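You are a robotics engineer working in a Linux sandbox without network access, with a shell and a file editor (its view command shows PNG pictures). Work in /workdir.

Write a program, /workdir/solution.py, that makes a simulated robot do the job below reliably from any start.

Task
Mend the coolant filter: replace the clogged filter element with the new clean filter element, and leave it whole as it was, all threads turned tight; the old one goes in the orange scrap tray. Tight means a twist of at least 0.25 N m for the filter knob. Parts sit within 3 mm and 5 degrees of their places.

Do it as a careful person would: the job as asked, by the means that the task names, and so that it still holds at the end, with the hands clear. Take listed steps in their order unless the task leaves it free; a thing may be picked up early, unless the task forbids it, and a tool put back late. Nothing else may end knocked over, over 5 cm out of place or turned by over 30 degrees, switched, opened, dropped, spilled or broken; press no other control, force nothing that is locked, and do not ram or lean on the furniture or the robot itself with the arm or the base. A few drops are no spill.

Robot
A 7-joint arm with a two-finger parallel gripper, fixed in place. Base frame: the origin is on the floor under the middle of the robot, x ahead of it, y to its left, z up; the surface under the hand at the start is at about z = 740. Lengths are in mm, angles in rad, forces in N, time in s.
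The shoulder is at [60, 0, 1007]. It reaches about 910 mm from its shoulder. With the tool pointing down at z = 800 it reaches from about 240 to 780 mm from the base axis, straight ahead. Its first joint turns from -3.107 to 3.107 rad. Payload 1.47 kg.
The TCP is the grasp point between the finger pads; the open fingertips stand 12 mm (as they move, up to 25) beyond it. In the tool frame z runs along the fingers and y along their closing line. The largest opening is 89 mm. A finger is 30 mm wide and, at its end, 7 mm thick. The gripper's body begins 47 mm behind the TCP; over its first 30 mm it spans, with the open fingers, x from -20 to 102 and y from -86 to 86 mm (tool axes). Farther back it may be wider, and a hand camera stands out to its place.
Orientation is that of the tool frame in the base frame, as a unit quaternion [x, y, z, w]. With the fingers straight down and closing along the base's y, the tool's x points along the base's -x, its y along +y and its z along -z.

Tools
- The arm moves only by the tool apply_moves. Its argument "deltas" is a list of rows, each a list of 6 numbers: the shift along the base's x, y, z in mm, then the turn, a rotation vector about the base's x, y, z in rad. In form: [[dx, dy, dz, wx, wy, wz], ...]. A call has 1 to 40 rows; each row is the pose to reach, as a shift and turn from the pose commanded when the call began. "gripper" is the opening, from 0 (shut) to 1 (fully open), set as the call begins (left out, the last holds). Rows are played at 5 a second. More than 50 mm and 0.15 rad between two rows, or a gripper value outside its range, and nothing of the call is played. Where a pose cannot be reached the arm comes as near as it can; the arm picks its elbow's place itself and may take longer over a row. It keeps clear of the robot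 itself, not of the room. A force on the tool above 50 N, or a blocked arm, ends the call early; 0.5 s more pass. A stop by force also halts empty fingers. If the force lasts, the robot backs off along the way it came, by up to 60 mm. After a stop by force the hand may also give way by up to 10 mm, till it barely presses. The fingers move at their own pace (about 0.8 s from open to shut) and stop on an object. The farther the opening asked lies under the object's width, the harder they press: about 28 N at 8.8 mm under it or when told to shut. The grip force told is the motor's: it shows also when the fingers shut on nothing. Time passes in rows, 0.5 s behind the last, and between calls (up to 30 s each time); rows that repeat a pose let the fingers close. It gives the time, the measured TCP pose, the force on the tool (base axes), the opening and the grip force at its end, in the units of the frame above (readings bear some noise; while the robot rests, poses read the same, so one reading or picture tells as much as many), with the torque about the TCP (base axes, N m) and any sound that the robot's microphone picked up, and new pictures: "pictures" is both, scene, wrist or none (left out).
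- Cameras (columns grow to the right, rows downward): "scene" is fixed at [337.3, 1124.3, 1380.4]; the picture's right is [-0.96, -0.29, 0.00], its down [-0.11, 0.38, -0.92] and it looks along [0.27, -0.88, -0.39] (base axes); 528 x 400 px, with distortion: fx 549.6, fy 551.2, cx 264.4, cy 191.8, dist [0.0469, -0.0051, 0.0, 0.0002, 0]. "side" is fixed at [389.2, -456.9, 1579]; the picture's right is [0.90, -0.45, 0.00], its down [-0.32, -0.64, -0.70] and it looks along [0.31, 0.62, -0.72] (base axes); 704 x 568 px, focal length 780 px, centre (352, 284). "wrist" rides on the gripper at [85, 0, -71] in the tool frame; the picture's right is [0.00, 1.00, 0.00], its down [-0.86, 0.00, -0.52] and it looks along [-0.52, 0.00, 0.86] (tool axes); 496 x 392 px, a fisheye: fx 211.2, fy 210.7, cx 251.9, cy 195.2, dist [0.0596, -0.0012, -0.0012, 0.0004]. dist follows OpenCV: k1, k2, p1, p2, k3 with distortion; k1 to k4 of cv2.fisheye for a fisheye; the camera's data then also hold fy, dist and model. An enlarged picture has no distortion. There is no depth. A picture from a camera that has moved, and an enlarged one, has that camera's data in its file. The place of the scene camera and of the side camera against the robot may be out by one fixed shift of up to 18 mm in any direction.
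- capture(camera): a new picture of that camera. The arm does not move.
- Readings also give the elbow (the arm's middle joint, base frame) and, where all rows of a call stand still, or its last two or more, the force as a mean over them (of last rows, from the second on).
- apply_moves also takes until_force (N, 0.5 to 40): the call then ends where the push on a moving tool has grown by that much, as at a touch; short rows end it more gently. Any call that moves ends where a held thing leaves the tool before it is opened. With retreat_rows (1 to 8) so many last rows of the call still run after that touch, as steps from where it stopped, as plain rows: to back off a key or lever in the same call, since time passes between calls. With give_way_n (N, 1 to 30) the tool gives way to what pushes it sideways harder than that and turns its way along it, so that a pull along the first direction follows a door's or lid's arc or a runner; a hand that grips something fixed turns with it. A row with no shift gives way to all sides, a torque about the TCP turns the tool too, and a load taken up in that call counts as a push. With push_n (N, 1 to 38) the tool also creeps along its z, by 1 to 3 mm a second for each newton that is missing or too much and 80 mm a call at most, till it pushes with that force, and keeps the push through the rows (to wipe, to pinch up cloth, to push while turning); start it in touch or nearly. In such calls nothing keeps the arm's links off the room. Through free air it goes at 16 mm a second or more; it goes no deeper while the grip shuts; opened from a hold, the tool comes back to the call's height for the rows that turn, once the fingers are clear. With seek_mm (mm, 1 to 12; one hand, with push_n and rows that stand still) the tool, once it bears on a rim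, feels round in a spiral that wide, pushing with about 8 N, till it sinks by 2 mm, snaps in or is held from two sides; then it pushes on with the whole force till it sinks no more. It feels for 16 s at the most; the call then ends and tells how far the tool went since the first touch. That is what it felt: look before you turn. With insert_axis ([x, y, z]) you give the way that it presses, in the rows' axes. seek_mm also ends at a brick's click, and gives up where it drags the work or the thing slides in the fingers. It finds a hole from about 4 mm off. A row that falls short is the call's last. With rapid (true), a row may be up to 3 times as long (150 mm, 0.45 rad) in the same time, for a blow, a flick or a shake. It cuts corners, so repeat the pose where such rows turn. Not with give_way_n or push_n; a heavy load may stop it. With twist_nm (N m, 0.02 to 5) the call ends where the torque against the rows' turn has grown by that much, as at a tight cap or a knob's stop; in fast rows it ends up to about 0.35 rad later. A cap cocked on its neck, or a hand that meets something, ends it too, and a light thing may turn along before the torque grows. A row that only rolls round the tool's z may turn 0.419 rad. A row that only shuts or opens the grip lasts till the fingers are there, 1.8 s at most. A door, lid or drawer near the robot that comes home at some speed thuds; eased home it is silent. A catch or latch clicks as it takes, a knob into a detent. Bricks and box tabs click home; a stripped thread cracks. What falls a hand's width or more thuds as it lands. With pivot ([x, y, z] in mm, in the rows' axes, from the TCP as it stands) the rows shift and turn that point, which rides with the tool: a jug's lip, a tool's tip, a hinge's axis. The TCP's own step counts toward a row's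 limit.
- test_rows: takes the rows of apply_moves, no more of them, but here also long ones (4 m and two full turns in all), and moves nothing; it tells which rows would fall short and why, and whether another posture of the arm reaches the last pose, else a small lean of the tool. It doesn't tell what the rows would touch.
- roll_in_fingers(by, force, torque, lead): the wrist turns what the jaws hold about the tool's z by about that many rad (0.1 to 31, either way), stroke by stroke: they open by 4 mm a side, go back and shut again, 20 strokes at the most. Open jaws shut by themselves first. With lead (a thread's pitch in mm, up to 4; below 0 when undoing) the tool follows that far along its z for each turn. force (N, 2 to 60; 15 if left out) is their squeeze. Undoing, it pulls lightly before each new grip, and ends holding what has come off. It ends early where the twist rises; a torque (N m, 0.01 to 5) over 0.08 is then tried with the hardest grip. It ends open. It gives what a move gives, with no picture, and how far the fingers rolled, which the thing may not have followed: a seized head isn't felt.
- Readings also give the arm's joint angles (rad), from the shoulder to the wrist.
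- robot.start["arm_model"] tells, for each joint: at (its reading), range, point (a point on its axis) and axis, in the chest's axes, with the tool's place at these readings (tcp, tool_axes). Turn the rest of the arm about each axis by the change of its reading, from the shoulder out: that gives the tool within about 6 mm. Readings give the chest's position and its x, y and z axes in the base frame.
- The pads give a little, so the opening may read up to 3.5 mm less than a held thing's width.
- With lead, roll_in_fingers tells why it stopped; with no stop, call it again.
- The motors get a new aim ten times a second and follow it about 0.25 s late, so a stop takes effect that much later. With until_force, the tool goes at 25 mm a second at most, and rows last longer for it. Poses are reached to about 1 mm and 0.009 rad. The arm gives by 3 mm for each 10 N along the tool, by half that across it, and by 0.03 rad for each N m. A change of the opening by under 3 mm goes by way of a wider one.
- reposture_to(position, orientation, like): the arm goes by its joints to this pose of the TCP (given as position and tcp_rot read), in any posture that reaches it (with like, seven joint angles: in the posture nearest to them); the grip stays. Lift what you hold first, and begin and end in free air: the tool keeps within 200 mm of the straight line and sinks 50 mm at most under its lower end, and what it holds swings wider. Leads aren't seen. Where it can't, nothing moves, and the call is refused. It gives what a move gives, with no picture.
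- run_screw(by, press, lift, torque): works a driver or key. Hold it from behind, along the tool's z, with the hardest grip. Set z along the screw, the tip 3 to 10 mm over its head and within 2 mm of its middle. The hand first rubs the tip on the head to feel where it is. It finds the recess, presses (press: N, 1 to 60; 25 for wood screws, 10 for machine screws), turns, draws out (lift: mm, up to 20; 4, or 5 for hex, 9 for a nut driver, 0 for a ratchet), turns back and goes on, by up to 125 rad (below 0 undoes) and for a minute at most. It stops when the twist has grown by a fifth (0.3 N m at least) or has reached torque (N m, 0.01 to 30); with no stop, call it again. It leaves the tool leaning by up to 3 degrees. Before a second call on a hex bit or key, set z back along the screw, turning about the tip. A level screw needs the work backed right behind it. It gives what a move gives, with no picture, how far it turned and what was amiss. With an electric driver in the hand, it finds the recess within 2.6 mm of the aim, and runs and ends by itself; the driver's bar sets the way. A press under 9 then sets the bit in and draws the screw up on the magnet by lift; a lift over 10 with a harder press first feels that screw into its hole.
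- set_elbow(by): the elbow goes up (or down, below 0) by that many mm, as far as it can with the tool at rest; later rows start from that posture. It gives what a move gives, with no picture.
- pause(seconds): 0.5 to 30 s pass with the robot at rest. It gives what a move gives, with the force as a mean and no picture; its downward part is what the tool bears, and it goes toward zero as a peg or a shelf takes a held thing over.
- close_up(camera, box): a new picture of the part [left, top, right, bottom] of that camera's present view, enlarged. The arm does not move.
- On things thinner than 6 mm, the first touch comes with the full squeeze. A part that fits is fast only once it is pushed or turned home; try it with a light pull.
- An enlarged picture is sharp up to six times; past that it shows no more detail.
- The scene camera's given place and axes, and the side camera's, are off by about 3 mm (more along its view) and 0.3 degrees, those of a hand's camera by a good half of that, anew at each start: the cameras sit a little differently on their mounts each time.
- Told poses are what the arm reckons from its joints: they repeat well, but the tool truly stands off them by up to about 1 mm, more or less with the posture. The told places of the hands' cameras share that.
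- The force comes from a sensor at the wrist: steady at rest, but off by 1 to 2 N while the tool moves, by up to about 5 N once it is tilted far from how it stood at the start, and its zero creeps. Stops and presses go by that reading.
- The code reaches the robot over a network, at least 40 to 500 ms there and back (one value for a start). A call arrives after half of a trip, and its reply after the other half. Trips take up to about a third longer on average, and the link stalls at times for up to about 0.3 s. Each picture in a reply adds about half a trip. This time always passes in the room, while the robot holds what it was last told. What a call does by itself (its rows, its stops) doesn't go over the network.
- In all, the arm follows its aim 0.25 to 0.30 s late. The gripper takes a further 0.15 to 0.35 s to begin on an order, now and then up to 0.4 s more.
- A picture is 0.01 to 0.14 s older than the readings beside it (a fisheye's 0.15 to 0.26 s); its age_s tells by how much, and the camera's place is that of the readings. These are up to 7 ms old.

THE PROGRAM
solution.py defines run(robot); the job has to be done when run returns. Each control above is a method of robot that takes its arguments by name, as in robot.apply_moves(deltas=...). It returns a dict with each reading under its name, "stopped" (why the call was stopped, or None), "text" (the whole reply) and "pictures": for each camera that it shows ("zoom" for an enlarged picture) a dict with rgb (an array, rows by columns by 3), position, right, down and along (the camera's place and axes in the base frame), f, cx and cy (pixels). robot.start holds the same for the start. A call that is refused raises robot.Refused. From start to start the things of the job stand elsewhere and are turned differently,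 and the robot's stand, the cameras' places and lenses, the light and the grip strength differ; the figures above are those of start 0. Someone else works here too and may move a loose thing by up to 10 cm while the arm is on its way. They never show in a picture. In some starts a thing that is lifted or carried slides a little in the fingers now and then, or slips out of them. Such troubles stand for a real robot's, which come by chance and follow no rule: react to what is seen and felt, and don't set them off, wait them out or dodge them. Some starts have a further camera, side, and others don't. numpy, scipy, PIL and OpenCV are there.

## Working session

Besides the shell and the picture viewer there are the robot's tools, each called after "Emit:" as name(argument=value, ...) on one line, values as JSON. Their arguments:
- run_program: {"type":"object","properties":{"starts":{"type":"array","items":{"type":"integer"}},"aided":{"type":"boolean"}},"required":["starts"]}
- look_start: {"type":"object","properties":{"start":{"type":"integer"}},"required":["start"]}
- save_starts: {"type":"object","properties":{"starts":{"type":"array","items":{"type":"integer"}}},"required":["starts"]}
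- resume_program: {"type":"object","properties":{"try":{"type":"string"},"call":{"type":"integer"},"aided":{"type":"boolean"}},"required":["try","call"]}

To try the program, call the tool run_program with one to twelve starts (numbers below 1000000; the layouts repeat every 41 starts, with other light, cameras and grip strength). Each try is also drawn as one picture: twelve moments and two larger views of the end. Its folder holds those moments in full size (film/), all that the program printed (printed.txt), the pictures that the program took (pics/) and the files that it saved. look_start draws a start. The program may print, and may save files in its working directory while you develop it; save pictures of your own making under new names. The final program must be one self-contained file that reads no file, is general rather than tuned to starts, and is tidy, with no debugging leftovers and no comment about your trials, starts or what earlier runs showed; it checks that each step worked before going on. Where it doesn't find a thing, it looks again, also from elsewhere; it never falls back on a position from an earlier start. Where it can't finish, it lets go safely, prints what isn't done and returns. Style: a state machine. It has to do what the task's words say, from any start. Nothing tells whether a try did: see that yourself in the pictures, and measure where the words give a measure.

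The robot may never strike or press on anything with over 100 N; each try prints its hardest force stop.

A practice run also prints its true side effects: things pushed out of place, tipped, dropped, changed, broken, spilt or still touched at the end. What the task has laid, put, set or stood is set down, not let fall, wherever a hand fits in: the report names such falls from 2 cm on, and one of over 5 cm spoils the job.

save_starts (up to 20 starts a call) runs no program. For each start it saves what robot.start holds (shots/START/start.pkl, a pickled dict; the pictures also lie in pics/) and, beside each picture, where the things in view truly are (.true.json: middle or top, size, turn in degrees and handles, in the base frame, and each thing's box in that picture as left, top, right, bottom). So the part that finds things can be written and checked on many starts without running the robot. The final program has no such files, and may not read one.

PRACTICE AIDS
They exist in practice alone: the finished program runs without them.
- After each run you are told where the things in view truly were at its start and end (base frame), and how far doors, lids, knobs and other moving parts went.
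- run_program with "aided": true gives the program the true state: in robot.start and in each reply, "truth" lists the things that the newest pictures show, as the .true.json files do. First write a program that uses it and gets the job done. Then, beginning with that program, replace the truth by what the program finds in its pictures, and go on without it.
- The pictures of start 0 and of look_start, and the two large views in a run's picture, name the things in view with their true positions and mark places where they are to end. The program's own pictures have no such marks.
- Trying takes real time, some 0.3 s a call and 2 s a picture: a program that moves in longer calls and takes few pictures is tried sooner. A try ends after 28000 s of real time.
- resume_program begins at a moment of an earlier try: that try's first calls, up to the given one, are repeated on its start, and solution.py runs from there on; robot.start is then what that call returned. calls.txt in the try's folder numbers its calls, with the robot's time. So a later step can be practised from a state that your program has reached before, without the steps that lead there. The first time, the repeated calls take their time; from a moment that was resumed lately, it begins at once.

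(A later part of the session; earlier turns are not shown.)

Emit:
run_program(starts=[165,167,168,170,172,174,176,178,180,205,207,216], aided=true)

```text
start 165: the program ran to its end; ended at 1042 s after 385 calls; force stops 0; side effects: none; picture: runs/026_start165/film.png
truly, at the start (base frame, mm): clean filter element middle [591.0, 26.0, 775.0], turned 129.0 degrees; filter bowl middle [730.0, 130.0, 817.0], turned -90.0 degrees; filter knob middle [729.0, 130.0, 873.0], turned -90.0 degrees; orange scrap tray top [629.0, 367.0, 744.0], turned -58.0 degrees
truly, at the end (base frame, mm): clean filter element middle [731.0, 130.0, 811.0], turned 141.0 degrees; filter bowl middle [730.0, 131.0, 817.0], turned -2.0 degrees; filter knob middle [729.0, 129.0, 873.0], turned -59.0 degrees; clogged filter element middle [632.0, 368.0, 779.0], turned -76.0 degrees; orange scrap tray top [629.0, 367.0, 744.0], turned -58.0 degrees
HOOK dropped clogged element foot [ 0.12  0.05 11.51]
Could not put the clogged element in the scrap tray: the clogged element slipped out of the fingers
HOOK dropped bowl foot [-24.92  -3.02  12.99]
Could not put the bowl back: a move was stopped: None
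HOOK dropped knob foot [0. 0. 2.]
Done: the element is changed, the old one is in the tray, the knob bears 0.42 N m.
END INSPECT {'SCRAP_ELEMENT': 1, 'FIT_BOWL': 1}

start 167: the program ran to its end; ended at 861 s after 335 calls; force stops 0; side effects: none; picture: runs/026_start167/film.png
truly, at the start (base frame, mm): clean filter element middle [703.0, 88.0, 775.0], turned 47.0 degrees; filter bowl middle [630.0, 30.0, 817.0], turned -90.0 degrees; filter knob middle [629.0, 30.0, 873.0], turned -90.0 degrees; orange scrap tray top [511.0, 286.0, 744.0], turned -80.0 degrees; scrap tray middle [511.0, 286.0, 757.0], turned -80.0 degrees
truly, at the end (base frame, mm): clean filter element middle [630.0, 30.0, 811.0], turned 79.0 degrees; filter bowl middle [630.0, 30.0, 817.0], turned -102.0 degrees; filter knob middle [630.0, 29.0, 873.0], turned 11.0 degrees; clogged filter element middle [512.0, 288.0, 779.0], turned -70.0 degrees; orange scrap tray top [511.0, 286.0, 744.0], turned -80.0 degrees
HOOK dropped bowl foot [-18.42  12.47  13.06]
Could not lift off the bowl: a move was stopped: None
Could not lift off the bowl: the bowl slipped out of the fingers
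HOOK dropped clean element foot [0. 0. 7.]
Could not fit the clean element: a move was stopped: None
HOOK dropped knob foot [ 0.    0.   -0.18]
Done: the element is changed, the old one is in the tray, the knob bears 0.42 N m.
END INSPECT {'REMOVE_BOWL': 2, 'FIT_ELEMENT': 1}

start 168: the program ran to its end; ended at 1161 s after 458 calls; force stops 0; side effects: none; picture: runs/026_start168/film.png
truly, at the start (base frame, mm): clean filter element middle [750.0, -208.0, 775.0], turned 173.0 degrees; filter bowl middle [730.0, 30.0, 817.0], turned -90.0 degrees; filter knob middle [729.0, 30.0, 873.0], turned -90.0 degrees; orange scrap tray top [595.0, 271.0, 744.0], turned -126.0 degrees
truly, at the end (base frame, mm): clean filter element middle [730.0, 31.0, 811.0], turned -7.0 degrees; filter bowl middle [730.0, 31.0, 817.0], turned -29.0 degrees; filter knob middle [729.0, 30.0, 873.0], turned -101.0 degrees; clogged filter element middle [600.0, 273.0, 779.0], turned -69.0 degrees; orange scrap tray top [597.0, 274.0, 744.0], turned -125.0 degrees
HOOK dropped knob foot [-41.31  -2.6   21.56]
Could not unscrew the knob and set it aside: a move was stopped: None
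HOOK dropped bowl foot [-20.19 -12.06  12.8 ]
Could not lift off the bowl: a move was stopped: None
Could not fit the clean element: a move was stopped: stopped in row 13: the held thing left the tool; the commanded pose is now the measured one
Could not fit the clean element: the clean element slipped out of the fingers
HOOK dropped bowl foot [-4.48 -7.46 13.  ]
Could not put the bowl back: a move was stopped: None
Done: the element is changed, the old one is in the tray, the knob bears 0.42 N m.
END INSPECT {'REMOVE_KNOB': 1, 'REMOVE_BOWL': 1, 'FIT_ELEMENT': 2, 'FIT_BOWL': 1}

start 170: the program ran to its end; ended at 821 s after 308 calls; force stops 0; side effects: none; picture: runs/026_start170/film.png
truly, at the start (base frame, mm): clean filter element middle [692.0, -54.0, 775.0], turned 111.0 degrees; filter bowl middle [630.0, 130.0, 817.0], turned -90.0 degrees; filter knob middle [629.0, 130.0, 873.0], turned -90.0 degrees; orange scrap tray top [586.0, 370.0, 744.0], turned -116.0 degrees; scrap tray middle [586.0, 370.0, 757.0], turned -116.0 degrees
truly, at the end (base frame, mm): clean filter element middle [629.0, 130.0, 811.0], turned 125.0 degrees; filter bowl middle [630.0, 131.0, 817.0], turned -33.0 degrees; filter knob middle [630.0, 129.0, 873.0], turned -15.0 degrees; clogged filter element middle [587.0, 372.0, 779.0], turned -74.0 degrees; orange scrap tray top [586.0, 370.0, 744.0], turned -116.0 degrees
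HOOK dropped bowl foot [-16.28 -16.55  13.09]
Could not lift off the bowl: a move was stopped: None
HOOK dropped clogged element foot [ 1.02  0.06 -6.57]
Could not put the clogged element in the scrap tray: the clogged element slipped out of the fingers
HOOK dropped knob foot [0.   0.   0.91]
Done: the element is changed, the old one is in the tray, the knob bears 0.42 N m.
END INSPECT {'REMOVE_BOWL': 1, 'SCRAP_ELEMENT': 1}

start 172: the program ran to its end; ended at 838 s after 321 calls; force stops 0; side effects: none; picture: runs/026_start172/film.png
truly, at the start (base frame, mm): clean filter element middle [644.0, -111.0, 775.0], turned 95.0 degrees; filter bowl middle [730.0, -20.0, 817.0], turned -90.0 degrees; filter knob middle [729.0, -20.0, 873.0], turned -90.0 degrees; orange scrap tray top [607.0, 224.0, 744.0], turned -85.0 degrees
truly, at the end (base frame, mm): clean filter element middle [731.0, -19.0, 811.0], turned 109.0 degrees; filter bowl middle [730.0, -20.0, 817.0], turned -87.0 degrees; filter knob middle [729.0, -20.0, 873.0], turned -72.0 degrees; clogged filter element middle [608.0, 221.0, 779.0], turned -58.0 degrees; orange scrap tray top [607.0, 224.0, 744.0], turned -85.0 degrees
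HOOK dropped knob foot [ 0.14 -0.64  6.01]
HOOK dropped bowl foot [ 0.01 -0.03  5.33]
Could not put the bowl back: the bowl slipped out of the fingers
HOOK dropped knob foot [-16.59   0.02  20.36]
Could not start the knob on its thread: a move was stopped: None
Done: the element is changed, the old one is in the tray, the knob bears 0.53 N m.
END INSPECT {'FIT_BOWL': 1, 'START_KNOB': 1}

start 174: the program ran to its end; ended at 764 s after 288 calls; force stops 0; side effects: none; picture: runs/026_start174/film.png
truly, at the start (base frame, mm): clean filter element middle [583.0, -34.0, 775.0], turned -152.0 degrees; filter bowl middle [630.0, 130.0, 817.0], turned -90.0 degrees; filter knob middle [629.0, 130.0, 873.0], turned -90.0 degrees; orange scrap tray top [487.0, 233.0, 744.0], turned -125.0 degrees; scrap tray middle [487.0, 233.0, 757.0], turned -125.0 degrees
truly, at the end (base frame, mm): clean filter element middle [630.0, 130.0, 811.0], turned -129.0 degrees; filter bowl middle [630.0, 131.0, 817.0], turned -91.0 degrees; filter knob middle [630.0, 131.0, 873.0], turned -163.0 degrees; clogged filter element middle [488.0, 233.0, 779.0], turned -73.0 degrees; orange scrap tray top [487.0, 233.0, 744.0], turned -125.0 degrees; scrap tray middle [487.0, 233.0, 757.0], turned -125.0 degrees
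HOOK dropped knob foot [-18.17 -13.77  20.14]
Could not unscrew the knob and set it aside: a move was stopped: None
HOOK dropped clean element foot [0.   0.   3.53]
Could not fit the clean element: the clean element slipped out of the fingers
HOOK dropped knob foot [  6.4  -17.33  20.52]
Could not start the knob on its thread: a move was stopped: None
Done: the element is changed, the old one is in the tray, the knob bears 0.56 N m.
END INSPECT {'REMOVE_KNOB': 1, 'FIT_ELEMENT': 1, 'START_KNOB': 1}

start 176: the program ran to its end; ended at 876 s after 363 calls; force stops 0; side effects: none; picture: runs/026_start176/film.png
truly, at the start (base frame, mm): clean filter element middle [607.0, 30.0, 775.0], turned -4.0 degrees; filter bowl middle [730.0, 30.0, 817.0], turned -90.0 degrees; filter knob middle [729.0, 30.0, 873.0], turned -90.0 degrees; orange scrap tray top [626.0, 197.0, 744.0], turned -122.0 degrees
truly, at the end (base frame, mm): clean filter element middle [729.0, 30.0, 811.0], turned -17.0 degrees; filter bowl middle [731.0, 30.0, 817.0], turned -47.0 degrees; filter knob middle [731.0, 30.0, 873.0], turned 74.0 degrees; clogged filter element middle [624.0, 196.0, 779.0], turned -83.0 degrees; orange scrap tray top [626.0, 197.0, 744.0], turned -122.0 degrees
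HOOK dropped bowl foot [-36.7  -31.58  12.88]
Could not lift off the bowl: a move was stopped: None
HOOK dropped bowl foot [ 0.  0. 13.]
Could not put the bowl back: a move was stopped: None
HOOK dropped knob foot [-22.95  -3.1   20.72]
Could not start the knob on its thread: a move was stopped: None
Done: the element is changed, the old one is in the tray, the knob bears 0.43 N m.
END INSPECT {'REMOVE_BOWL': 1, 'FIT_BOWL': 1, 'START_KNOB': 1}

start 178: the program ran to its end; ended at 796 s after 265 calls; force stops 0; side effects: none; picture: runs/026_start178/film.png
truly, at the start (base frame, mm): clean filter element middle [646.0, -67.0, 775.0], turned -127.0 degrees; filter bowl middle [680.0, 80.0, 817.0], turned -90.0 degrees; filter knob middle [679.0, 80.0, 873.0], turned -90.0 degrees; orange scrap tray top [621.0, 339.0, 744.0], turned -95.0 degrees
truly, at the end (base frame, mm): clean filter element middle [681.0, 81.0, 811.0], turned -113.0 degrees; filter bowl middle [680.0, 79.0, 817.0], turned -100.0 degrees; filter knob middle [679.0, 79.0, 873.0], turned -25.0 degrees; clogged filter element middle [624.0, 341.0, 766.0], turned 30.0 degrees; orange scrap tray top [621.0, 339.0, 744.0], turned -95.0 degrees
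HOOK dropped bowl foot [  0.     0.37 -11.48]
Could not lift off the bowl: the bowl slipped out of the fingers
HOOK dropped clogged element foot [-10.7   47.46  12.56]
Could not put the clogged element in the scrap tray: a move was stopped: None
HOOK dropped bowl foot [ 0.  0. 13.]
Could not put the bowl back: a move was stopped: None
Done: the element is changed, the old one is in the tray, the knob bears 0.49 N m.
END INSPECT {'REMOVE_BOWL': 1, 'SCRAP_ELEMENT': 1, 'FIT_BOWL': 1}

start 180: the program ran to its end; ended at 620 s after 266 calls; force stops 0; side effects: none; picture: runs/026_start180/film.png
truly, at the start (base frame, mm): clean filter element middle [814.0, -49.0, 775.0], turned -139.0 degrees; filter bowl middle [680.0, -20.0, 817.0], turned -90.0 degrees; filter knob middle [679.0, -20.0, 873.0], turned -90.0 degrees; orange scrap tray top [556.0, 201.0, 744.0], turned -128.0 degrees
truly, at the end (base frame, mm): clean filter element middle [814.0, -49.0, 775.0], turned -139.0 degrees; filter bowl middle [680.0, -20.0, 829.0], turned -90.0 degrees; filter knob middle [542.0, -21.0, 755.0], turned 50.0 degrees; clogged filter element middle [681.0, -20.0, 811.0], turned -90.0 degrees; orange scrap tray top [556.0, 201.0, 744.0], turned -128.0 degrees; scrap tray middle [556.0, 201.0, 757.0], turned -128.0 degrees
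HOOK dropped knob foot [ 0.87 -1.18 11.66]
HOOK dropped bowl foot [ 0.13 -0.23 -6.62]
Could not lift off the bowl: the bowl slipped out of the fingers
Could not put the clogged element in the scrap tray: the clogged element is nowhere to be seen
Could not put the clogged element in the scrap tray: the clogged element is nowhere to be seen
Could not put the clogged element in the scrap tray: the clogged element is nowhere to be seen
Not done: put the clogged element in the scrap tray; fit the clean element; put the bowl back; start the knob on its thread; screw the knob down; make sure that the knob is tight; look the work over
END SCRAP_ELEMENT {'REMOVE_BOWL': 1, 'SCRAP_ELEMENT': 3}

start 205: the program ran to its end; ended at 783 s after 326 calls; force stops 0; side effects: none; picture: runs/026_start205/film.png
truly, at the start (base frame, mm): clean filter element middle [621.0, 6.0, 775.0], turned 100.0 degrees; filter bowl middle [730.0, 30.0, 817.0], turned -90.0 degrees; filter knob middle [729.0, 30.0, 873.0], turned -90.0 degrees; orange scrap tray top [648.0, 258.0, 744.0], turned -55.0 degrees
truly, at the end (base frame, mm): clean filter element middle [731.0, 30.0, 811.0], turned 106.0 degrees; filter bowl middle [730.0, 31.0, 817.0], turned -111.0 degrees; filter knob middle [729.0, 29.0, 873.0], turned -29.0 degrees; clogged filter element middle [660.0, 258.0, 766.0], turned -10.0 degrees; orange scrap tray top [648.0, 258.0, 744.0], turned -55.0 degrees
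HOOK dropped clogged element foot [-8.37 21.72 13.06]
Could not put the clogged element in the scrap tray: a move was stopped: None
HOOK dropped clean element foot [-7.63 -1.75 12.98]
Could not fit the clean element: a move was stopped: None
HOOK dropped bowl foot [  0.01  -0.01 -12.2 ]
Could not put the bowl back: the bowl slipped out of the fingers
Done: the element is changed, the old one is in the tray, the knob bears 0.44 N m.
END INSPECT {'SCRAP_ELEMENT': 1, 'FIT_ELEMENT': 1, 'FIT_BOWL': 1}

start 207: the program ran to its end; ended at 824 s after 323 calls; force stops 0; side effects: none; picture: runs/026_start207/film.png
truly, at the start (base frame, mm): clean filter element middle [444.0, -83.0, 775.0], turned -170.0 degrees; filter bowl middle [680.0, -20.0, 817.0], turned -90.0 degrees; filter knob middle [679.0, -20.0, 873.0], turned -90.0 degrees; orange scrap tray top [565.0, 181.0, 744.0], turned -99.0 degrees; scrap tray middle [565.0, 181.0, 757.0], turned -99.0 degrees
truly, at the end (base frame, mm): clean filter element middle [680.0, -21.0, 811.0], turned -164.0 degrees; filter bowl middle [680.0, -19.0, 817.0], turned -85.0 degrees; filter knob middle [681.0, -20.0, 873.0], turned 76.0 degrees; clogged filter element middle [563.0, 183.0, 766.0], turned -130.0 degrees; orange scrap tray top [563.0, 184.0, 744.0], turned -99.0 degrees; scrap tray middle [563.0, 184.0, 757.0], turned -99.0 degrees
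HOOK dropped clogged element foot [-11.86  21.31  12.88]
Could not put the clogged element in the scrap tray: a move was stopped: None
HOOK dropped clean element foot [  0.    0.  -17.2]
Could not fit the clean element: the clean element slipped out of the fingers
HOOK dropped knob foot [ 0. -0.  7.]
Could not start the knob on its thread: a move was stopped: None
Done: the element is changed, the old one is in the tray, the knob bears 0.42 N m.
END INSPECT {'SCRAP_ELEMENT': 1, 'FIT_ELEMENT': 1, 'START_KNOB': 1}

start 216: the program ran to its end; ended at 799 s after 272 calls; force stops 0; side effects: none; picture: runs/026_start216/film.png
truly, at the start (base frame, mm): clean filter element middle [644.0, -45.0, 775.0], turned -89.0 degrees; filter bowl middle [630.0, 130.0, 817.0], turned -90.0 degrees; filter knob middle [629.0, 130.0, 873.0], turned -90.0 degrees; orange scrap tray top [515.0, 335.0, 744.0], turned -115.0 degrees
truly, at the end (base frame, mm): clean filter element middle [631.0, 130.0, 811.0], turned -77.0 degrees; filter bowl middle [630.0, 130.0, 817.0], turned -83.0 degrees; filter knob middle [629.0, 130.0, 873.0], turned -97.0 degrees; clogged filter element middle [516.0, 332.0, 779.0], turned -79.0 degrees; orange scrap tray top [515.0, 335.0, 744.0], turned -115.0 degrees
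HOOK dropped knob foot [-0.67  0.48  6.  ]
Could not unscrew the knob and set it aside: the knob slipped out of the fingers
HOOK dropped clogged element foot [0.03 0.48 3.31]
Could not put the clogged element in the scrap tray: the clogged element slipped out of the fingers
HOOK dropped clean element foot [ 0. -0. 13.]
Could not fit the clean element: a move was stopped: None
Done: the element is changed, the old one is in the tray, the knob bears 0.47 N m.
END INSPECT {'REMOVE_KNOB': 1, 'SCRAP_ELEMENT': 1, 'FIT_ELEMENT': 1}
```

```bash
cd /workdir && ls && cat src/f_job.py
```

```text
build.sh
dev.py
dv.py
e1.py
ed.py
fallback_014.py
h_any.py
h_drop.py
h_look.py
h_post.py
h_wall.py
lg.py
lib0.py
mont.py
pics
rep.py
runs
shots
show.py
solution.py
src
src_017
src_021
src_022
src_025
start0
summ.py
t1.py
t10.py
t11.py
t12.py
t13.py
t14.py
t15.py
t16.py
t17.py
t18.py
t19.py
t2.py
t20.py
t21.py
t22.py
t23.py
t24.py
t3.py
t4.py
t5.py
t6.py
t7.py
t8.py
t9.py
v
wides.py

# ------------------------------------------------------------- state machine

class State(Enum):
    SURVEY = "find the filter, the clean element and the tray"
    MEASURE = "measure where the stud is"
    REMOVE_KNOB = "unscrew the knob and set it aside"
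    REMOVE_BOWL = "lift off the bowl"
    SCRAP_ELEMENT = "put the clogged element in the scrap tray"
    FIT_ELEMENT = "fit the clean element"
    FIT_BOWL = "put the bowl back"
    START_KNOB = "start the knob on its thread"
    SCREW_KNOB = "screw the knob down"
    TRY_KNOB = "make sure that the knob is tight"
    INSPECT = "look the work over"
    RECOVER = "get clear after a setback"
    GIVE_UP = "set down what is held"
    LET_GO = "let go and draw the hand back"
    DONE = "done"


STEPS = list(State)[:list(State).index(State.RECOVER)]
TRIES_PER_STEP = 12
SEARCHES_IN_VAIN = 3


class Job:
    """Each state is a method that checks its own result and returns the next state."""

    def __init__(self, robot):
        self.whole = Part("filter", BOWL_UNDER_KNOB, looks_blue)
        self.knob = Part("knob", KNOB, looks_black, SEAT_Z + BOWL.height, grip_depth=-3.0)
        self.bowl = Part("bowl", BOWL, looks_blue, mouth=(21.0, 26.2))
        self.clogged = Part("clogged element", ELEMENT, looks_brown)
        self.clean = Part("clean element", ELEMENT, looks_white, mouth=(8.7, 11.0))
        self.bench = Bench([self.knob, self.bowl, self.clogged, self.clean])
        self.arm = Arm(robot)
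        self.camera = HandCamera(robot, self.arm)
        self.hand = Hand(self.arm, self.camera, self.bench)
        self.step = State.SURVEY    # where the job goes on after a setback
        self.setbacks = Counter()
        self.vain_searches = 0
        self.knob_twist = None      # as measured on the finished filter

    def run(self):
        state = State.SURVEY
        while state is not State.DONE:
            if state in STEPS:
                self.step = state
            try:
                state = getattr(self, state.name.lower())()
            except Exception as trouble:
                print(f"Could not {state.value}: {trouble}")
                state = self.after_trouble(state, trouble)

    def after_trouble(self, state, trouble):
        if state is State.LET_GO:
            return State.DONE
        if state is State.GIVE_UP:
            return State.LET_GO
        self.setbacks[self.step] += 1
        self.vain_searches += isinstance(trouble, Lost)
        if self.vain_searches >= SEARCHES_IN_VAIN or self.setbacks[self.step] >= TRIES_PER_STEP:
            return State.GIVE_UP
        return State.RECOVER

    def go_back(self, step, reason):
        self.step = step
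        raise Setback(reason)

    # ---- taking the filter apart

    def survey(self):
        view = self.hand.look_out(LOOKOUTS[0])
        self.bench.outline(view)
        self.hand.find(self.whole)
        stud = at_height(self.whole.pose.p, BENCH_Z)
        self.bench.head = Pose(stud, turn(port_heading(view, stud) * Z))
        self.hand.find(self.clean)
        if self.bench.tray is None:
            self.hand.find_tray()
        return State.MEASURE

    def measure(self):
        """Look at the bowl from all round: that tells both its axis and how the camera sits on the hand."""
        top = self.knob.seat
        equations, sightings = [], []
        for roll in (2.4, 0.8, -0.8, -2.4, USUAL_ROLL):
            self.hand.travel(self.hand.over_stud(top + 70, roll), FULL_OPENING)
            if not self.hand.look_at(self.whole):
                self.go_back(State.SURVEY, "the filter is not where it seemed to be")
            equations.append(np.c_[X, Y, -self.arm.pose.R])
            sightings.append(self.whole.pose.apply(Z * BOWL.height / 2) - top * Z)
        solution = np.linalg.lstsq(np.vstack(equations), np.concatenate(sightings), rcond=None)[0]
        self.bench.head = Pose(at_height(solution, BENCH_Z), self.bench.head.R)
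        self.camera.mount_error += solution[2:]
        for part in (self.knob, self.bowl, self.clogged):
            part.pose = part.resting(self.bench.head.p, part.seat)
        return State.REMOVE_KNOB

    def remove_knob(self):
        self.unscrew_knob()
        self.clear_away(self.knob)
        return State.REMOVE_BOWL

    def remove_bowl(self):
        self.clear_away(self.bowl)
        return State.SCRAP_ELEMENT

    def scrap_element(self):
        hand, part = self.hand, self.clogged
        if hand.held is None:
            hand.take(part, any_way_up=True)
        hand.set_in_tray()
        if not self.bench.in_tray(part):
            raise Setback("the clogged element is not in the tray")
        return State.FIT_ELEMENT if self.knob_twist is None else State.INSPECT

    # ---- putting it together

    def fit_element(self):
        self.fit(self.clean, [STUD_TIP_Z, STUD_TIP_Z - 30, SEAT_Z])
        return State.FIT_BOWL

    def fit_bowl(self):
        self.fit(self.bowl, [SEAT_Z + ELEMENT.height, SEAT_Z + 13, SEAT_Z + 6, SEAT_Z])
        return State.START_KNOB

    def start_knob(self):
        """Set the knob on the stud, give it most of a turn under a light push, and try it with a pull."""
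        hand = self.hand
        self.unscrew_knob()
        self.hold_squarely(self.knob)
        hand.thread_on([STUD_TIP_Z - 2], roll=-2.5)
        self.arm.play([self.arm.pose] * 3, push_n=5)
        for _ in range(2):
            if not self.arm.play(hand.turned(2.5, 20), push_n=5, twist_nm=0.2):
                raise Setback("the knob binds on the stud")
        if not hand.tug():
            raise Setback("the knob's thread has not caught")
        hand.release()
        return State.SCREW_KNOB

    def screw_knob(self):
        stopped = False
        for _ in range(8):
            self.hand.locate(self.knob)
            if stopped and self.bench.seated(self.knob):
                return State.TRY_KNOB
            if stopped or not self.bench.on_stud(self.knob):
                break
            nearly_down = self.bench.seated(self.knob)
            stopped = bool(self.spin_knob(31, TIGHTENING_TORQUE)) or nearly_down
        self.go_back(State.START_KNOB, "the knob does not run down to the bowl")

    def try_knob(self):
        """Turn on in small steps, and read the twist that the knob bears at rest."""
        hand, arm = self.hand, self.arm
        hand.locate(self.knob)
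        self.straddle_knob()
        unloaded = arm.reading["moment"][2]
        hand.close_on(self.knob)
        arm.play([arm.measured] * 2)
        hand.look_in_hand()
        twists = [0.0]
        while len(twists) < 32 and twists[-1] < TIGHTENING_TORQUE:
            arm.play(hand.turned(0.025, 1) * 3)
            twists.append(arm.reading["moment"][2] - unloaded)
        hand.release()
        if max(twists) < TIGHT_TORQUE or not self.bench.seated(self.knob):
            self.go_back(State.SCREW_KNOB, "the knob still turns")
        self.knob_twist = max(twists)
        return State.INSPECT

    def inspect(self):
        self.hand.find(self.clogged)
        if not self.bench.in_tray(self.clogged):
            self.go_back(State.SCRAP_ELEMENT, "the clogged element is no longer in the tray")
        print(f"Done: the element is changed, the old one is in the tray, the knob bears {self.knob_twist:.2f} N m.")
        return State.DONE

    # ---- when a step fails

    def recover(self):
        self.arm.play([self.arm.pose] * 3)
        self.hand.notice_slip()
        if self.hand.held is None:
            self.hand.withdraw()
        else:
            self.hand.lift()
        if self.arm.at_joint_limit():
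            self.hand.unwind(self.arm.pose)
        return self.step

    def give_up(self):
        print("Not done: " + "; ".join(step.value for step in STEPS[STEPS.index(self.step):]))
        if self.hand.held is not None:
            self.hand.set_aside()
        return State.LET_GO

    def let_go(self):
        if self.hand.held is not None:
            self.hand.let_go()
        self.hand.withdraw()
        return State.DONE

    # ---- shared by several states

    def straddle_knob(self):
        """Bring the open fingers round the knob, with the tool on the stud's axis."""
        z = self.knob.pose.p[2] + KNOB.height / 2 - self.knob.grip_depth
        self.hand.move(self.hand.over_stud(z + 30))
        if self.hand.feel(self.hand.over_stud(z), 25, 6):
            raise Setback("the fingers do not get round the knob")

    def spin_knob(self, by, torque):
        """Run the knob along its thread for a while; gives the reason if it stopped early."""
        self.straddle_knob()
        grip = self.arm.pose.inverse() @ self.knob.pose
        reason = self.arm.roll(by, torque)
        self.knob.pose = self.arm.pose @ grip
        return reason

    def unscrew_knob(self):
        """If the knob is on the stud, turn it off and lift it."""
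        hand, knob = self.hand, self.knob
        for _ in range(8):
            if hand.held is None and (knob.pose is None or self.bench.on_stud(knob)):
                hand.locate(knob)
            if not self.bench.on_stud(knob):
                return
            if "come off" in self.spin_knob(-31, LOOSENING_TORQUE):
                hand.close_on(knob)
                hand.lift()
        raise Setback("the knob does not come off")

    def clear_away(self, part):
        """See to it that a part is on the bench, well away from the filter."""
        hand = self.hand
        for _ in range(3):
            if hand.held is None:
                if part.pose is None:
                    hand.find(part)
                if level_distance(part.pose.p, self.bench.head.p) > 75:
                    return
                hand.take(part)
            hand.set_aside()
        raise Setback(f"the {part.name} is still at the filter")

    def hold_squarely(self, part):
        """Take a part, and set it down for a new grip until it hangs straight in the fingers."""
        hand = self.hand
        for _ in range(6):
            if hand.held is None:
                hand.take(part)
            if hand.holds_squarely():
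                return
            hand.set_aside()
        raise Setback(f"cannot get a straight grip on the {part.name}")

    def fit(self, part, narrows):
        hand = self.hand
        if hand.held is None and (part.pose is None or self.bench.on_stud(part)):
            hand.locate(part)
            if self.bench.seated(part):
                return
        self.hold_squarely(part)
        hand.thread_on(narrows)
        hand.release()
        if not self.bench.seated(part):
            raise Setback(f"the {part.name} is not on its seat")


def run(robot):
    Job(robot).run()
```

```bash
cd /workdir && cat src/e_hand.py
```

```text
# ------------------------------------------------------------------ handling

LOOKOUTS = np.array([(490, 40, 1250), (620, -170, 1160), (620, 260, 1160), (380, -200, 1200), (380, 300, 1200)], float)
STAND_OFF = 60.0                    # the tool looks at a part from this far behind its grasp
USUAL_ROLL = -np.pi / 2             # of the last joint, wherever there is room for it
TILT_RANGE = np.radians([-46, 61])  # of the tool, low over the bench
GRASP_TILTS = np.radians([0, 10, 20, 30, 40, 47, 54, -10, -20, -30, -40])
BANKS = np.radians([0, 8, -8, 16, -16, 24, -24])


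def lean_of(grip):
    """The tilt of the tool at which a part that is held like this stands upright."""
    return np.arctan2(grip.axis[0], -grip.axis[2])


def can_tilt(tilt):
    return TILT_RANGE[0] < tilt < TILT_RANGE[1]


def cheapest(choices, cost):
    """The choice of the lowest cost, or None if all costs are endless."""
    costs = [cost(choice) for choice in choices]
    return choices[np.argmin(costs)] if np.isfinite(min(costs)) else None


class Hand:
    """Finds, takes, carries and sets down parts."""

    def __init__(self, arm, camera, bench):
        self.arm, self.camera, self.bench = arm, camera, bench
        self.held = None
        self.grip = None        # pose of the held part in the tool frame
        self.grip_seen = False  # whether the last picture bore that out

    # ---- moving

    def load(self, tool):
        return None if self.held is None else (tool @ self.grip).apply(self.held.shape.vertices)

    def notice_slip(self):
        """The part that has left the fingers, if one has."""
        if self.held is None or self.arm.width > 2 * self.held.shape.radius - 8:
            return None
        part, self.held = self.held, None
        return part

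    def check_load(self):
        part = self.notice_slip()
        if part is not None:
            raise Setback(f"the {part.name} slipped out of the fingers")

    def overhead(self, tool):
        """The pose above tool at which the hand and its load pass over everything."""
        balls = hand_balls(FULL_OPENING / 2)
        rise = STUD_TIP_Z + 30 - (tool.apply(balls[:, :3])[:, 2] - balls[:, 3]).min()
        if self.held is not None:
            rise = max(rise, STUD_TIP_Z + 13 - self.load(tool)[:, 2].min())
        return tool.shifted(Z * max(rise, 0.0))

    def move(self, target, width=None):
        self.arm.move(target, 200.0 if self.held is None else 130.0, width)
        self.check_load()

    def feel(self, target, speed, force):
        """Move until something is met twice at the same place; True if so."""
        last = None
        for _ in range(8):
            met = self.arm.feel(target, speed, force)
            self.check_load()
            if not met:
                return False
            if last is not None and np.linalg.norm(self.arm.pose.p - last) < 1.0:
                break
            last = self.arm.pose.p
        return True

    def travel(self, target, width=None):
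        """Go to target, over the top of things unless it is close by."""
        arm, here = self.arm, self.arm.pose
        if level_distance(here.p, target.p) > 12 or np.linalg.norm(turn_vector(here.R @ target.R.T)) > 0.35:
            if self.overhead(here).p[2] > here.p[2] + 2:
                self.move(self.overhead(here))
            far_out = level_distance(arm.wrist(target), arm.shoulder) > 380
            if not (far_out and arm.wound_up()):
                self.move(self.overhead(target), width)
            if far_out and arm.wound_up():
                self.unwind(target)
                self.move(self.overhead(target), width)
        self.move(target, width)

    def unwind(self, near):
        """Bring the arm into its plain posture, high over the middle of the bench."""
        place = at_height(560 * unit(at_height(near.p, 0)), STUD_TIP_Z + 190)
        roll = np.clip(self.arm.lean_and_roll(near)[1], -2.4, 2.4)
        self.arm.unwind(Pose(place, tool_axes(self.arm.azimuth(place) - roll)))
        self.check_load()

    def withdraw(self):
        """Open the empty fingers, and raise the hand gently above everything."""
        if self.arm.width < 60:
            self.arm.grip(self.arm.width + 30)
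        self.feel(self.overhead(self.arm.pose), 25, 15)

    def over_stud(self, z, roll=USUAL_ROLL):
        stud = self.bench.head.p
        return Pose(at_height(stud, z), tool_axes(self.arm.azimuth(stud) - roll))

    # ---- planning

    def awkwardness(self, tool, part, width, least_room=-1.5):
        """The cost of working at a pose: high with little room or a folded arm, endless where it can't be done."""
        behind = tool.shifted(-STAND_OFF * tool.axis)
        roll = self.arm.lean_and_roll(tool)[1]
        extensions = [self.arm.extension(pose) for pose in (tool, behind, self.overhead(behind).shifted(20 * Z))]
        if abs(roll) > 2.6 or min(extensions) < 0.42 or max(extensions) > 0.99:
            return np.inf
        balls = hand_balls(width)
        centres, radii = np.vstack([tool.apply(balls[:, :3]), self.arm.wrist(tool)]), np.r_[balls[:, 3], 60]
        back = behind.p - tool.p
        way = np.array([0 * Z, 30 * Z, 0.4 * back, 0.75 * back, back, back + 30 * Z, back + 60 * Z])
        room = self.bench.clearance(centres + way[:, None], part) - radii
        body = radii > 10
        over_bench = (centres[:, 2] - radii)[body].min() - BENCH_Z
        if room.min() < least_room or room[3:].min() < 3 or room[:, body].min() < 3 or over_bench < 5:
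            return np.inf
        return (0.02 * max(15 - room.min(), 0) + 0.3 * max(4 - room.min(), 0) + 0.03 * abs(roll - USUAL_ROLL)
                + max(0.55 - min(extensions), 0))

    def grasp(self, part, R, pose=None):
        """The tool pose with axes R that takes the part between the pads."""
        pose, shape = pose or part.pose, part.shape
        along = shape.height / 2 - part.grip_depth - 10
        if not shape.lobed:
            along *= -R[:, 2] @ pose.axis
        tool = Pose(pose.p + along * pose.axis - 10 * R[:, 2], R)
        corners = [(x, side * (width / 2 + 7), finger_reach(width))
                   for x, side, width in product((-15, 15), (-1, 1), (2 * shape.radius - 4, part.opening()))]
        too_low = max(part.lowest(pose), BENCH_Z) + 2.5 - tool.apply(np.array(corners))[:, 2].min()
        upward = Z - R[2, 1] * R[:, 1]
        return tool.shifted(upward * max(too_low, 0) / upward[2])

    def grasp_cost(self, part, pose, R, any_way_up=False):
        """Low for a grasp that is easy and leaves the part near to upright in the hand."""
        tool = self.grasp(part, R, pose)
        lean, slant = lean_of(tool.inverse() @ pose), angle_between(tool.axis, -Z)
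        failures = sum(np.linalg.norm(failed.p - tool.p) < 20 and np.linalg.norm(failed.R - tool.R) < 0.3
                       for failed in part.failed_grasps)
        cost = 0.7 * slant ** 2 + 0.2 * (slant > 0.01) + abs(R[2, 1]) + 0.5 * failures ** 2
        if not any_way_up:
            cost += lean ** 2 + 0.3 * (not can_tilt(lean))
        return cost + max(self.awkwardness(tool, part, width, least_room=4 if part.failed_grasps else -1.5)
                          for width in (part.opening(), part.shape.girth))

    def plan_grasp(self, part, any_way_up=False):
        """The tool axes for taking a part, or None if the hand has no room for it."""
        pose = part.pose
        if self.bench.on_stud(part):
            return self.over_stud(0).R
        if part.fallen():
            yaws, banks = heading_of(pose.axis) + np.array([0, np.pi]), BANKS
        else:
            yaws, banks = heading_of(pose.R[:, 0]) + np.radians(range(0, 360, 36 if part.shape.lobed else 15)), [0]
        choices = [turn(bank * pose.axis) @ tool_axes(yaw, tilt)
                   for yaw, tilt, bank in product(yaws, GRASP_TILTS, banks)]
        return cheapest(choices, lambda R: self.grasp_cost(part, pose, R, any_way_up))

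    def stroke(self, part, R, way):
        """The first and the last tool pose of a stroke of the shut fingertips over the top of a part."""
        top = part.pose.p + unit(Z - R[2, 0] * R[:, 0]) * part.shape.depth(-part.pose.R)
        return [Pose(top - finger_reach(0) * R[:, 2] + distance * way, R) for distance in (-4, 30)]

    def plan_stroke(self, part):
        """The tool axes and the way for rolling a part toward where it has more room, or None."""
        def cost(choice):
            room = self.bench.clearance(part.pose.apply(part.shape.vertices) + 17 * choice[1], part)
            return (sum(self.awkwardness(tool, part, 0) for tool in self.stroke(part, *choice))
                    + angle_between(choice[0][:, 2], -Z) - min(room.min(), 15) - np.minimum(room, 30).mean())

        headings = heading_of(part.pose.axis) + np.radians((90, 270) if part.fallen() else range(0, 360, 45))
        return cheapest([(tool_axes(heading + about, tilt) @ turn(bank * X), turn(heading * Z) @ X)
                         for heading, about, tilt, bank in product(headings, (0, np.pi), BANKS, BANKS)], cost)

    def placing(self, R, place, floor):
        """The tool pose near axes R that rests the held part on floor, squarely on an end or on its side."""
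        axis = R @ self.grip.axis
        square = Z * np.sign(axis[2]) if abs(axis[2]) > 0.7 else unit(at_height(axis, 0))
        return self.held.resting(place, floor, turn(swing(axis, square)) @ R @ self.grip.R) @ self.grip.inverse()

    def plan_placing(self, places, floor, any_way_up=False):
        """The tool axes and the place for setting the held part down.

        It is stood upright if this grip allows; else it is laid so that the next grip can stand it up.
        """
        part = self.held

        def cost(choice):
            R, rank = choice
            tool = self.placing(R, places[rank], floor)
            laid = tool @ self.grip
            total = 0.005 * rank + self.awkwardness(tool, part, part.opening())
            if any_way_up:
                return total + angle_between(tool.axis, -Z) ** 2
            if laid.axis[2] < -0.5:
                return total + 8
            if laid.axis[2] < 0.5:
                next_grasp = tool_axes(heading_of(-laid.axis), max(GRASP_TILTS))
                return total + 2 + min(self.grasp_cost(part, laid, next_grasp), 5)
            return total

        tilts = filter(can_tilt, wrap(lean_of(self.grip) + np.arange(4) * np.pi / 2))
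        best = cheapest([(tool_axes(yaw, tilt), rank) for tilt, yaw, rank
                         in product(tilts, np.radians(range(0, 360, 20)), range(len(places)))], cost)
        if best is None:
            raise Setback(f"no way to set the {part.name} down")
        return best[0], places[best[1]]

    # ---- looking

    def look_out(self, eye):
        """A wide picture from high above the bench."""
        self.travel(self.camera.looking_down_from(eye), None if self.held else FULL_OPENING)
        view = self.camera.wide()
        self.bench.tray = fit_tray(view, self.load(view.tool)) or self.bench.tray
        return view

    def sightings(self, part):
        """Go from lookout to lookout, and look closely at every blob that may be the part."""
        for eye in LOOKOUTS:
            for spot in likely_spots(self.look_out(eye), part, self.bench):
                view = self.camera.close_up(spot, 85)
                fit = recognise(view, part, spot)
                on_bench = map_value(self.bench.margin, fit.pose.p) > 0
                if convincing(fit) and fit.colour > 0.12 and on_bench and not other_element(view, part, fit.pose):
                    yield fit

    def find(self, part):
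        """Search the bench for a part; a doubtful sighting counts only if there is no better one."""
        part.pose, part.foot_belief = None, 0.0
        twins = [other.pose.p for other in self.bench.parts if other.shape is part.shape and other.pose is not None]
        best, pose = 0.75, None
        for fit in self.sightings(part):
            doubts = sum(level_distance(place, fit.pose.p) < 30 for place in part.false_leads + twins)
            if certain(fit) and not doubts:
                pose = fit.pose
                break
            if merit(fit) - 0.2 * doubts > best:
                best, pose = merit(fit) - 0.2 * doubts, fit.pose
        if pose is None:
            raise Lost(f"the {part.name} is nowhere to be seen")
        part.pose = pose

    def find_tray(self):
        for eye in LOOKOUTS:
            self.look_out(eye)
            if self.bench.tray is not None:
                return
        raise Lost("the scrap tray is nowhere to be seen")

    @staticmethod
    def right_way_round(view, part, pose):
        """The pose, turned end for end if the pictures since the part was found speak for that."""
        if part.mouth is not None:
            part.foot_belief = min(part.foot_belief + foot_evidence(view, part, pose), 0.7)
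            if part.foot_belief < -0.08:
                part.foot_belief *= -1
                return pose.upended()
        return pose

    def look_at(self, part):
        """Measure a part near its last known pose; False if it doesn't show there."""
        pose, shape = part.pose, part.shape
        view = self.camera.close_up(pose.p, shape.height / 2 + 35)
        fit = search(view, part, [Pose(pose.p, pose.R @ spin) for spin in shape.spins()], grid([10, 10, 6], 2), 2,
                     [5, 5, 5, 0.05, 0.05, 0.3])
        if not convincing(fit) or other_element(view, part, fit.pose, margin=0.25):
            return False
        part.pose = self.right_way_round(view, part, fit.pose)
        return True

    def approach(self, part, aim):
        """Bring the open hand behind aim and measure the part; True if it is about where it was thought to be."""
        expected = part.pose
        try:
            self.travel(aim.shifted(-STAND_OFF * aim.axis), part.opening())
        except Setback:
            part.give_up_on(aim)
            raise
        if not self.look_at(part):
            part.not_there()
            return False
        return np.linalg.norm(part.pose.p - expected.p) < 12 and angle_between(part.pose.axis, expected.axis) < 0.12

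    def locate(self, part, any_way_up=False):
        """Find a part, make room for the fingers if need be, and approach it; gives the tool axes for taking it."""
        for _ in range(6):
            if part.pose is None:
                self.find(part)
            R = self.plan_grasp(part, any_way_up)
            if R is None:
                self.roll_clear(part)
            elif self.approach(part, self.grasp(part, R)):
                return R
        raise Setback(f"the hand does not get to the {part.name}")

    def look_in_hand(self):
        """Measure how the held part sits between the pads, where it may have slid and tipped."""
        part, grip = self.held, self.grip
        view = self.camera.close_up((self.arm.pose @ grip).p, part.shape.height / 2 + 28)
        tool = view.tool
        fits = []
        for span, tips, spins in ((6, [0, -0.05, 0.05], 8), (20, np.arange(-0.9, 0.91, 0.06), 4)):
            guesses = [tool @ Pose(grip.p * [1, 0, 1], turn(tip * Y) @ grip.R @ spin)
                       for tip in tips for spin in part.shape.spins(spins)]
            offsets = grid([span, 1.5 * part.shape.lobed, span], 1.5) @ tool.R.T
            fits.append(search(view, part, guesses, offsets, 1.5, [5, 2, 5, 0.03, 0.1, 0.2], tool.R))
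            if certain(fits[-1]):
                break
        best = max(fits, key=merit)
        self.grip_seen = convincing(best)
        if self.grip_seen:
            self.grip = tool.inverse() @ self.right_way_round(view, part, best.pose)

    # ---- taking and setting down

    def close_on(self, part):
        self.arm.grip(2 * part.shape.radius - 14)
        if not -5.5 < self.arm.width - part.shape.girth < 0.7:
            part.give_up_on(self.arm.pose)
            self.arm.grip(part.shape.girth + 25)
            raise Setback(f"the fingers have not closed on the {part.name}, or on more than it")
        self.held, self.grip = part, self.arm.pose.inverse() @ part.pose
        part.pose, part.failed_grasps, part.false_leads = None, [], []

    def roll_clear(self, part):
        """Roll a part away from what it lies against, under a light push of the shut fingertips."""
        plan = self.plan_stroke(part)
        if plan is None:
            part.not_there()
            part.failed_grasps = []
            raise Setback(f"the {part.name} is out of reach")
        if not self.approach(part, self.stroke(part, *plan)[0]):
            return
        first, last = self.stroke(part, *plan)
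        self.arm.grip(0)
        self.move(first.shifted(20 * Z))
        if self.feel(first.shifted(-6 * Z), 10, 3):
            self.arm.play(self.arm.path(last.at_height(self.arm.pose.p[2]), 15), push_n=4)
        self.move(self.arm.pose.shifted(STAND_OFF * Z))
        part.pose = None

    def take(self, part, any_way_up=False):
        """Locate a part, grip it, and lift it clear."""
        R = self.locate(part, any_way_up)
        aim = self.grasp(part, R)
        self.move(aim.shifted((15 - STAND_OFF) * aim.axis))
        blocked = self.feel(aim, 25, 6)
        if blocked:
            self.move(self.arm.pose.shifted(-5 * aim.axis))
        seen = self.look_at(part)
        miss = np.linalg.norm(self.grasp(part, R).p - self.arm.pose.p)
        if miss > (0.6 * part.shape.radius * seen if blocked else 6):
            part.give_up_on(aim)
            self.move(aim.shifted(-STAND_OFF * aim.axis))
            raise Setback(f"the {part.name} is not between the fingers")
        if miss > 1 and not blocked:
            self.move(self.grasp(part, R))
        self.close_on(part)
        self.lift()

    def lift(self):
        """Raise the held part, gently for as long as it may catch on something."""
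        here, top = self.arm.pose, self.overhead(self.arm.pose)
        at_filter = level_distance((here @ self.grip).p, self.bench.head.p) < 50
        if self.feel(top if at_filter else here.shifted(10 * Z), 25, 18):
            name = self.held.name
            self.let_go()
            raise Setback(f"the {name} is caught")
        if not at_filter:
            self.move(top)
        self.look_in_hand()

    def release(self):
        """Open the fingers, draw back, and see how the part stands."""
        part, self.held = self.held, None
        part.pose = self.arm.pose @ self.grip
        self.arm.grip(part.opening())
        self.arm.move(self.arm.pose.shifted(-STAND_OFF * self.arm.pose.axis), 80.0)
        if not self.look_at(part):
            part.pose = None

    def let_go(self):
        """Rest the held part on whatever is under it, and release it."""
        self.feel(self.arm.pose.at_height(BENCH_Z), 20, 6)
        self.release()

    def lower(self, R, place, floor):
        """Lower the held part from above place until it bears on floor, and let go."""
        self.move(self.placing(R, place, floor).shifted(40 * Z))
        self.look_in_hand()
        down = self.placing(R, place, floor)
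        met = self.feel(down.shifted(5 * Z), 25, 5) or self.feel(down.shifted(-12 * Z), 8, 3)
        if not met or self.arm.pose.p[2] > down.p[2] + 3:
            self.look_in_hand()
            if not met or self.grip_seen and self.held.lowest(self.arm.pose @ self.grip) > floor + 4.5:
                raise Setback(f"the {self.held.name} did not come to rest where it should")
        self.release()

    def set_aside(self):
        """Set the held part down on a free place of the bench."""
        near = 600 * unit(at_height(self.arm.pose.p, 0))
        for _ in range(4):
            R, place = self.plan_placing(self.bench.free_places(self.held, near), BENCH_Z)
            self.bench.taken.append(place)
            self.travel(self.overhead(self.placing(R, place, BENCH_Z)))
            view = self.camera.wide()
            colours, shown = from_above(view, BENCH_Z, self.load(view.tool))
            patch = shown & (level_distance(map_points(0), place) < self.held.shape.radius + 20)
            bare = (np.abs(colours[0]) < 0.3) & (colours[1] > -1.1)
            if (patch & ~bare).sum() * CELL ** 2 < 400:
                self.lower(R, place, BENCH_Z)
                self.bench.taken.pop()
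                return
            self.look_in_hand()
        raise Setback("no free place on the bench")

    def set_in_tray(self):
        for _ in range(5):
            if self.bench.tray is None:
                self.find_tray()
            R, place = self.plan_placing([self.bench.tray.p], TRAY_FLOOR_Z, any_way_up=True)
            down = self.placing(R, place, TRAY_FLOOR_Z)
            for stop in (self.overhead(down), down.shifted(45 * Z)):
                self.travel(stop)
                view = self.camera.wide()
                glimpse = fit_tray(view, self.load(view.tool), least=0.12)
                if glimpse is None or level_distance(glimpse.p, place) > 14:
                    self.bench.tray = None
                    break
            else:
                return self.lower(R, place, TRAY_FLOOR_Z)
        raise Setback("the scrap tray is not where it seemed to be")

    def holds_squarely(self):
        """Whether the held part sits well enough in the fingers to go on the stud."""
        top = self.grip.p + self.grip.axis * self.held.shape.height / 2
        sunk = top[2] + self.held.grip_depth
        return self.grip_seen and angle_between(self.grip.axis, -Z) < 0.21 and abs(top[0]) < 8 and -6 < sunk < 12

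    def on_axis(self, foot_z, roll=USUAL_ROLL):
        """The tool pose that holds the part upright on the stud's axis."""
        return self.placing(self.over_stud(0, roll).R, self.bench.head.p, foot_z)

    def thread_on(self, narrows, roll=USUAL_ROLL):
        """Lower the held part over the stud, slowly at the heights of its foot where the way narrows.

        The last of these is where it has to come to bear.
        """
        self.travel(self.overhead(self.on_axis(STUD_TIP_Z + 13, roll)))
        self.look_in_hand()
        if not self.holds_squarely():
            raise Setback(f"the {self.held.name} has shifted in the fingers")
        self.move(self.on_axis(STUD_TIP_Z + 7, roll))
        nudges = [0 * Z, 0 * Z] + [1.2 * turn(k * np.pi / 3 * Z) @ X for k in (0, 3, 1, 4, 2, 5)]
        for attempt, nudge in enumerate(nudges):
            if attempt:
                self.feel(self.arm.pose.shifted(4 * Z), 15, 18)
                self.feel(self.on_axis(self.foot_height(), roll).shifted(nudge), 10, 12)
            stages = [(z + above, speed) for z in narrows for above, speed in ((4, 25), (-4, 8))]
            stages[-1] = (narrows[-1] - 8, 6)
            met = any(self.feel(self.on_axis(z, roll).shifted(nudge), speed, 5)
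                      for z, speed in stages if z < self.foot_height() - 1)
            self.look_in_hand()
            if met and self.foot_height() < narrows[-1] + 1.3 + 0.3 * attempt:
                return
        name = self.held.name
        self.lift()
        self.set_aside()
        raise Setback(f"the {name} does not go down over the stud")

    def foot_height(self):
        return self.held.foot(self.arm.pose @ self.grip)[2]

    # ---- turning

    def turned(self, angle, rows):
        """Poses that turn the held part clockwise about the upright through its foot."""
        foot = self.held.foot(self.arm.pose @ self.grip)
        return [Pose(foot, turn(-Z * angle * (k + 1) / rows)) @ self.arm.pose.shifted(-foot) for k in range(rows)]

    def tug(self):
        """Pull lightly at the held part; True if it stays where it is."""
        height = self.arm.measured.p[2]
        resisted = self.arm.feel(self.arm.pose.shifted(16 * Z), 6, 12)
        self.check_load()
        return resisted and self.arm.measured.p[2] < height + 3
```

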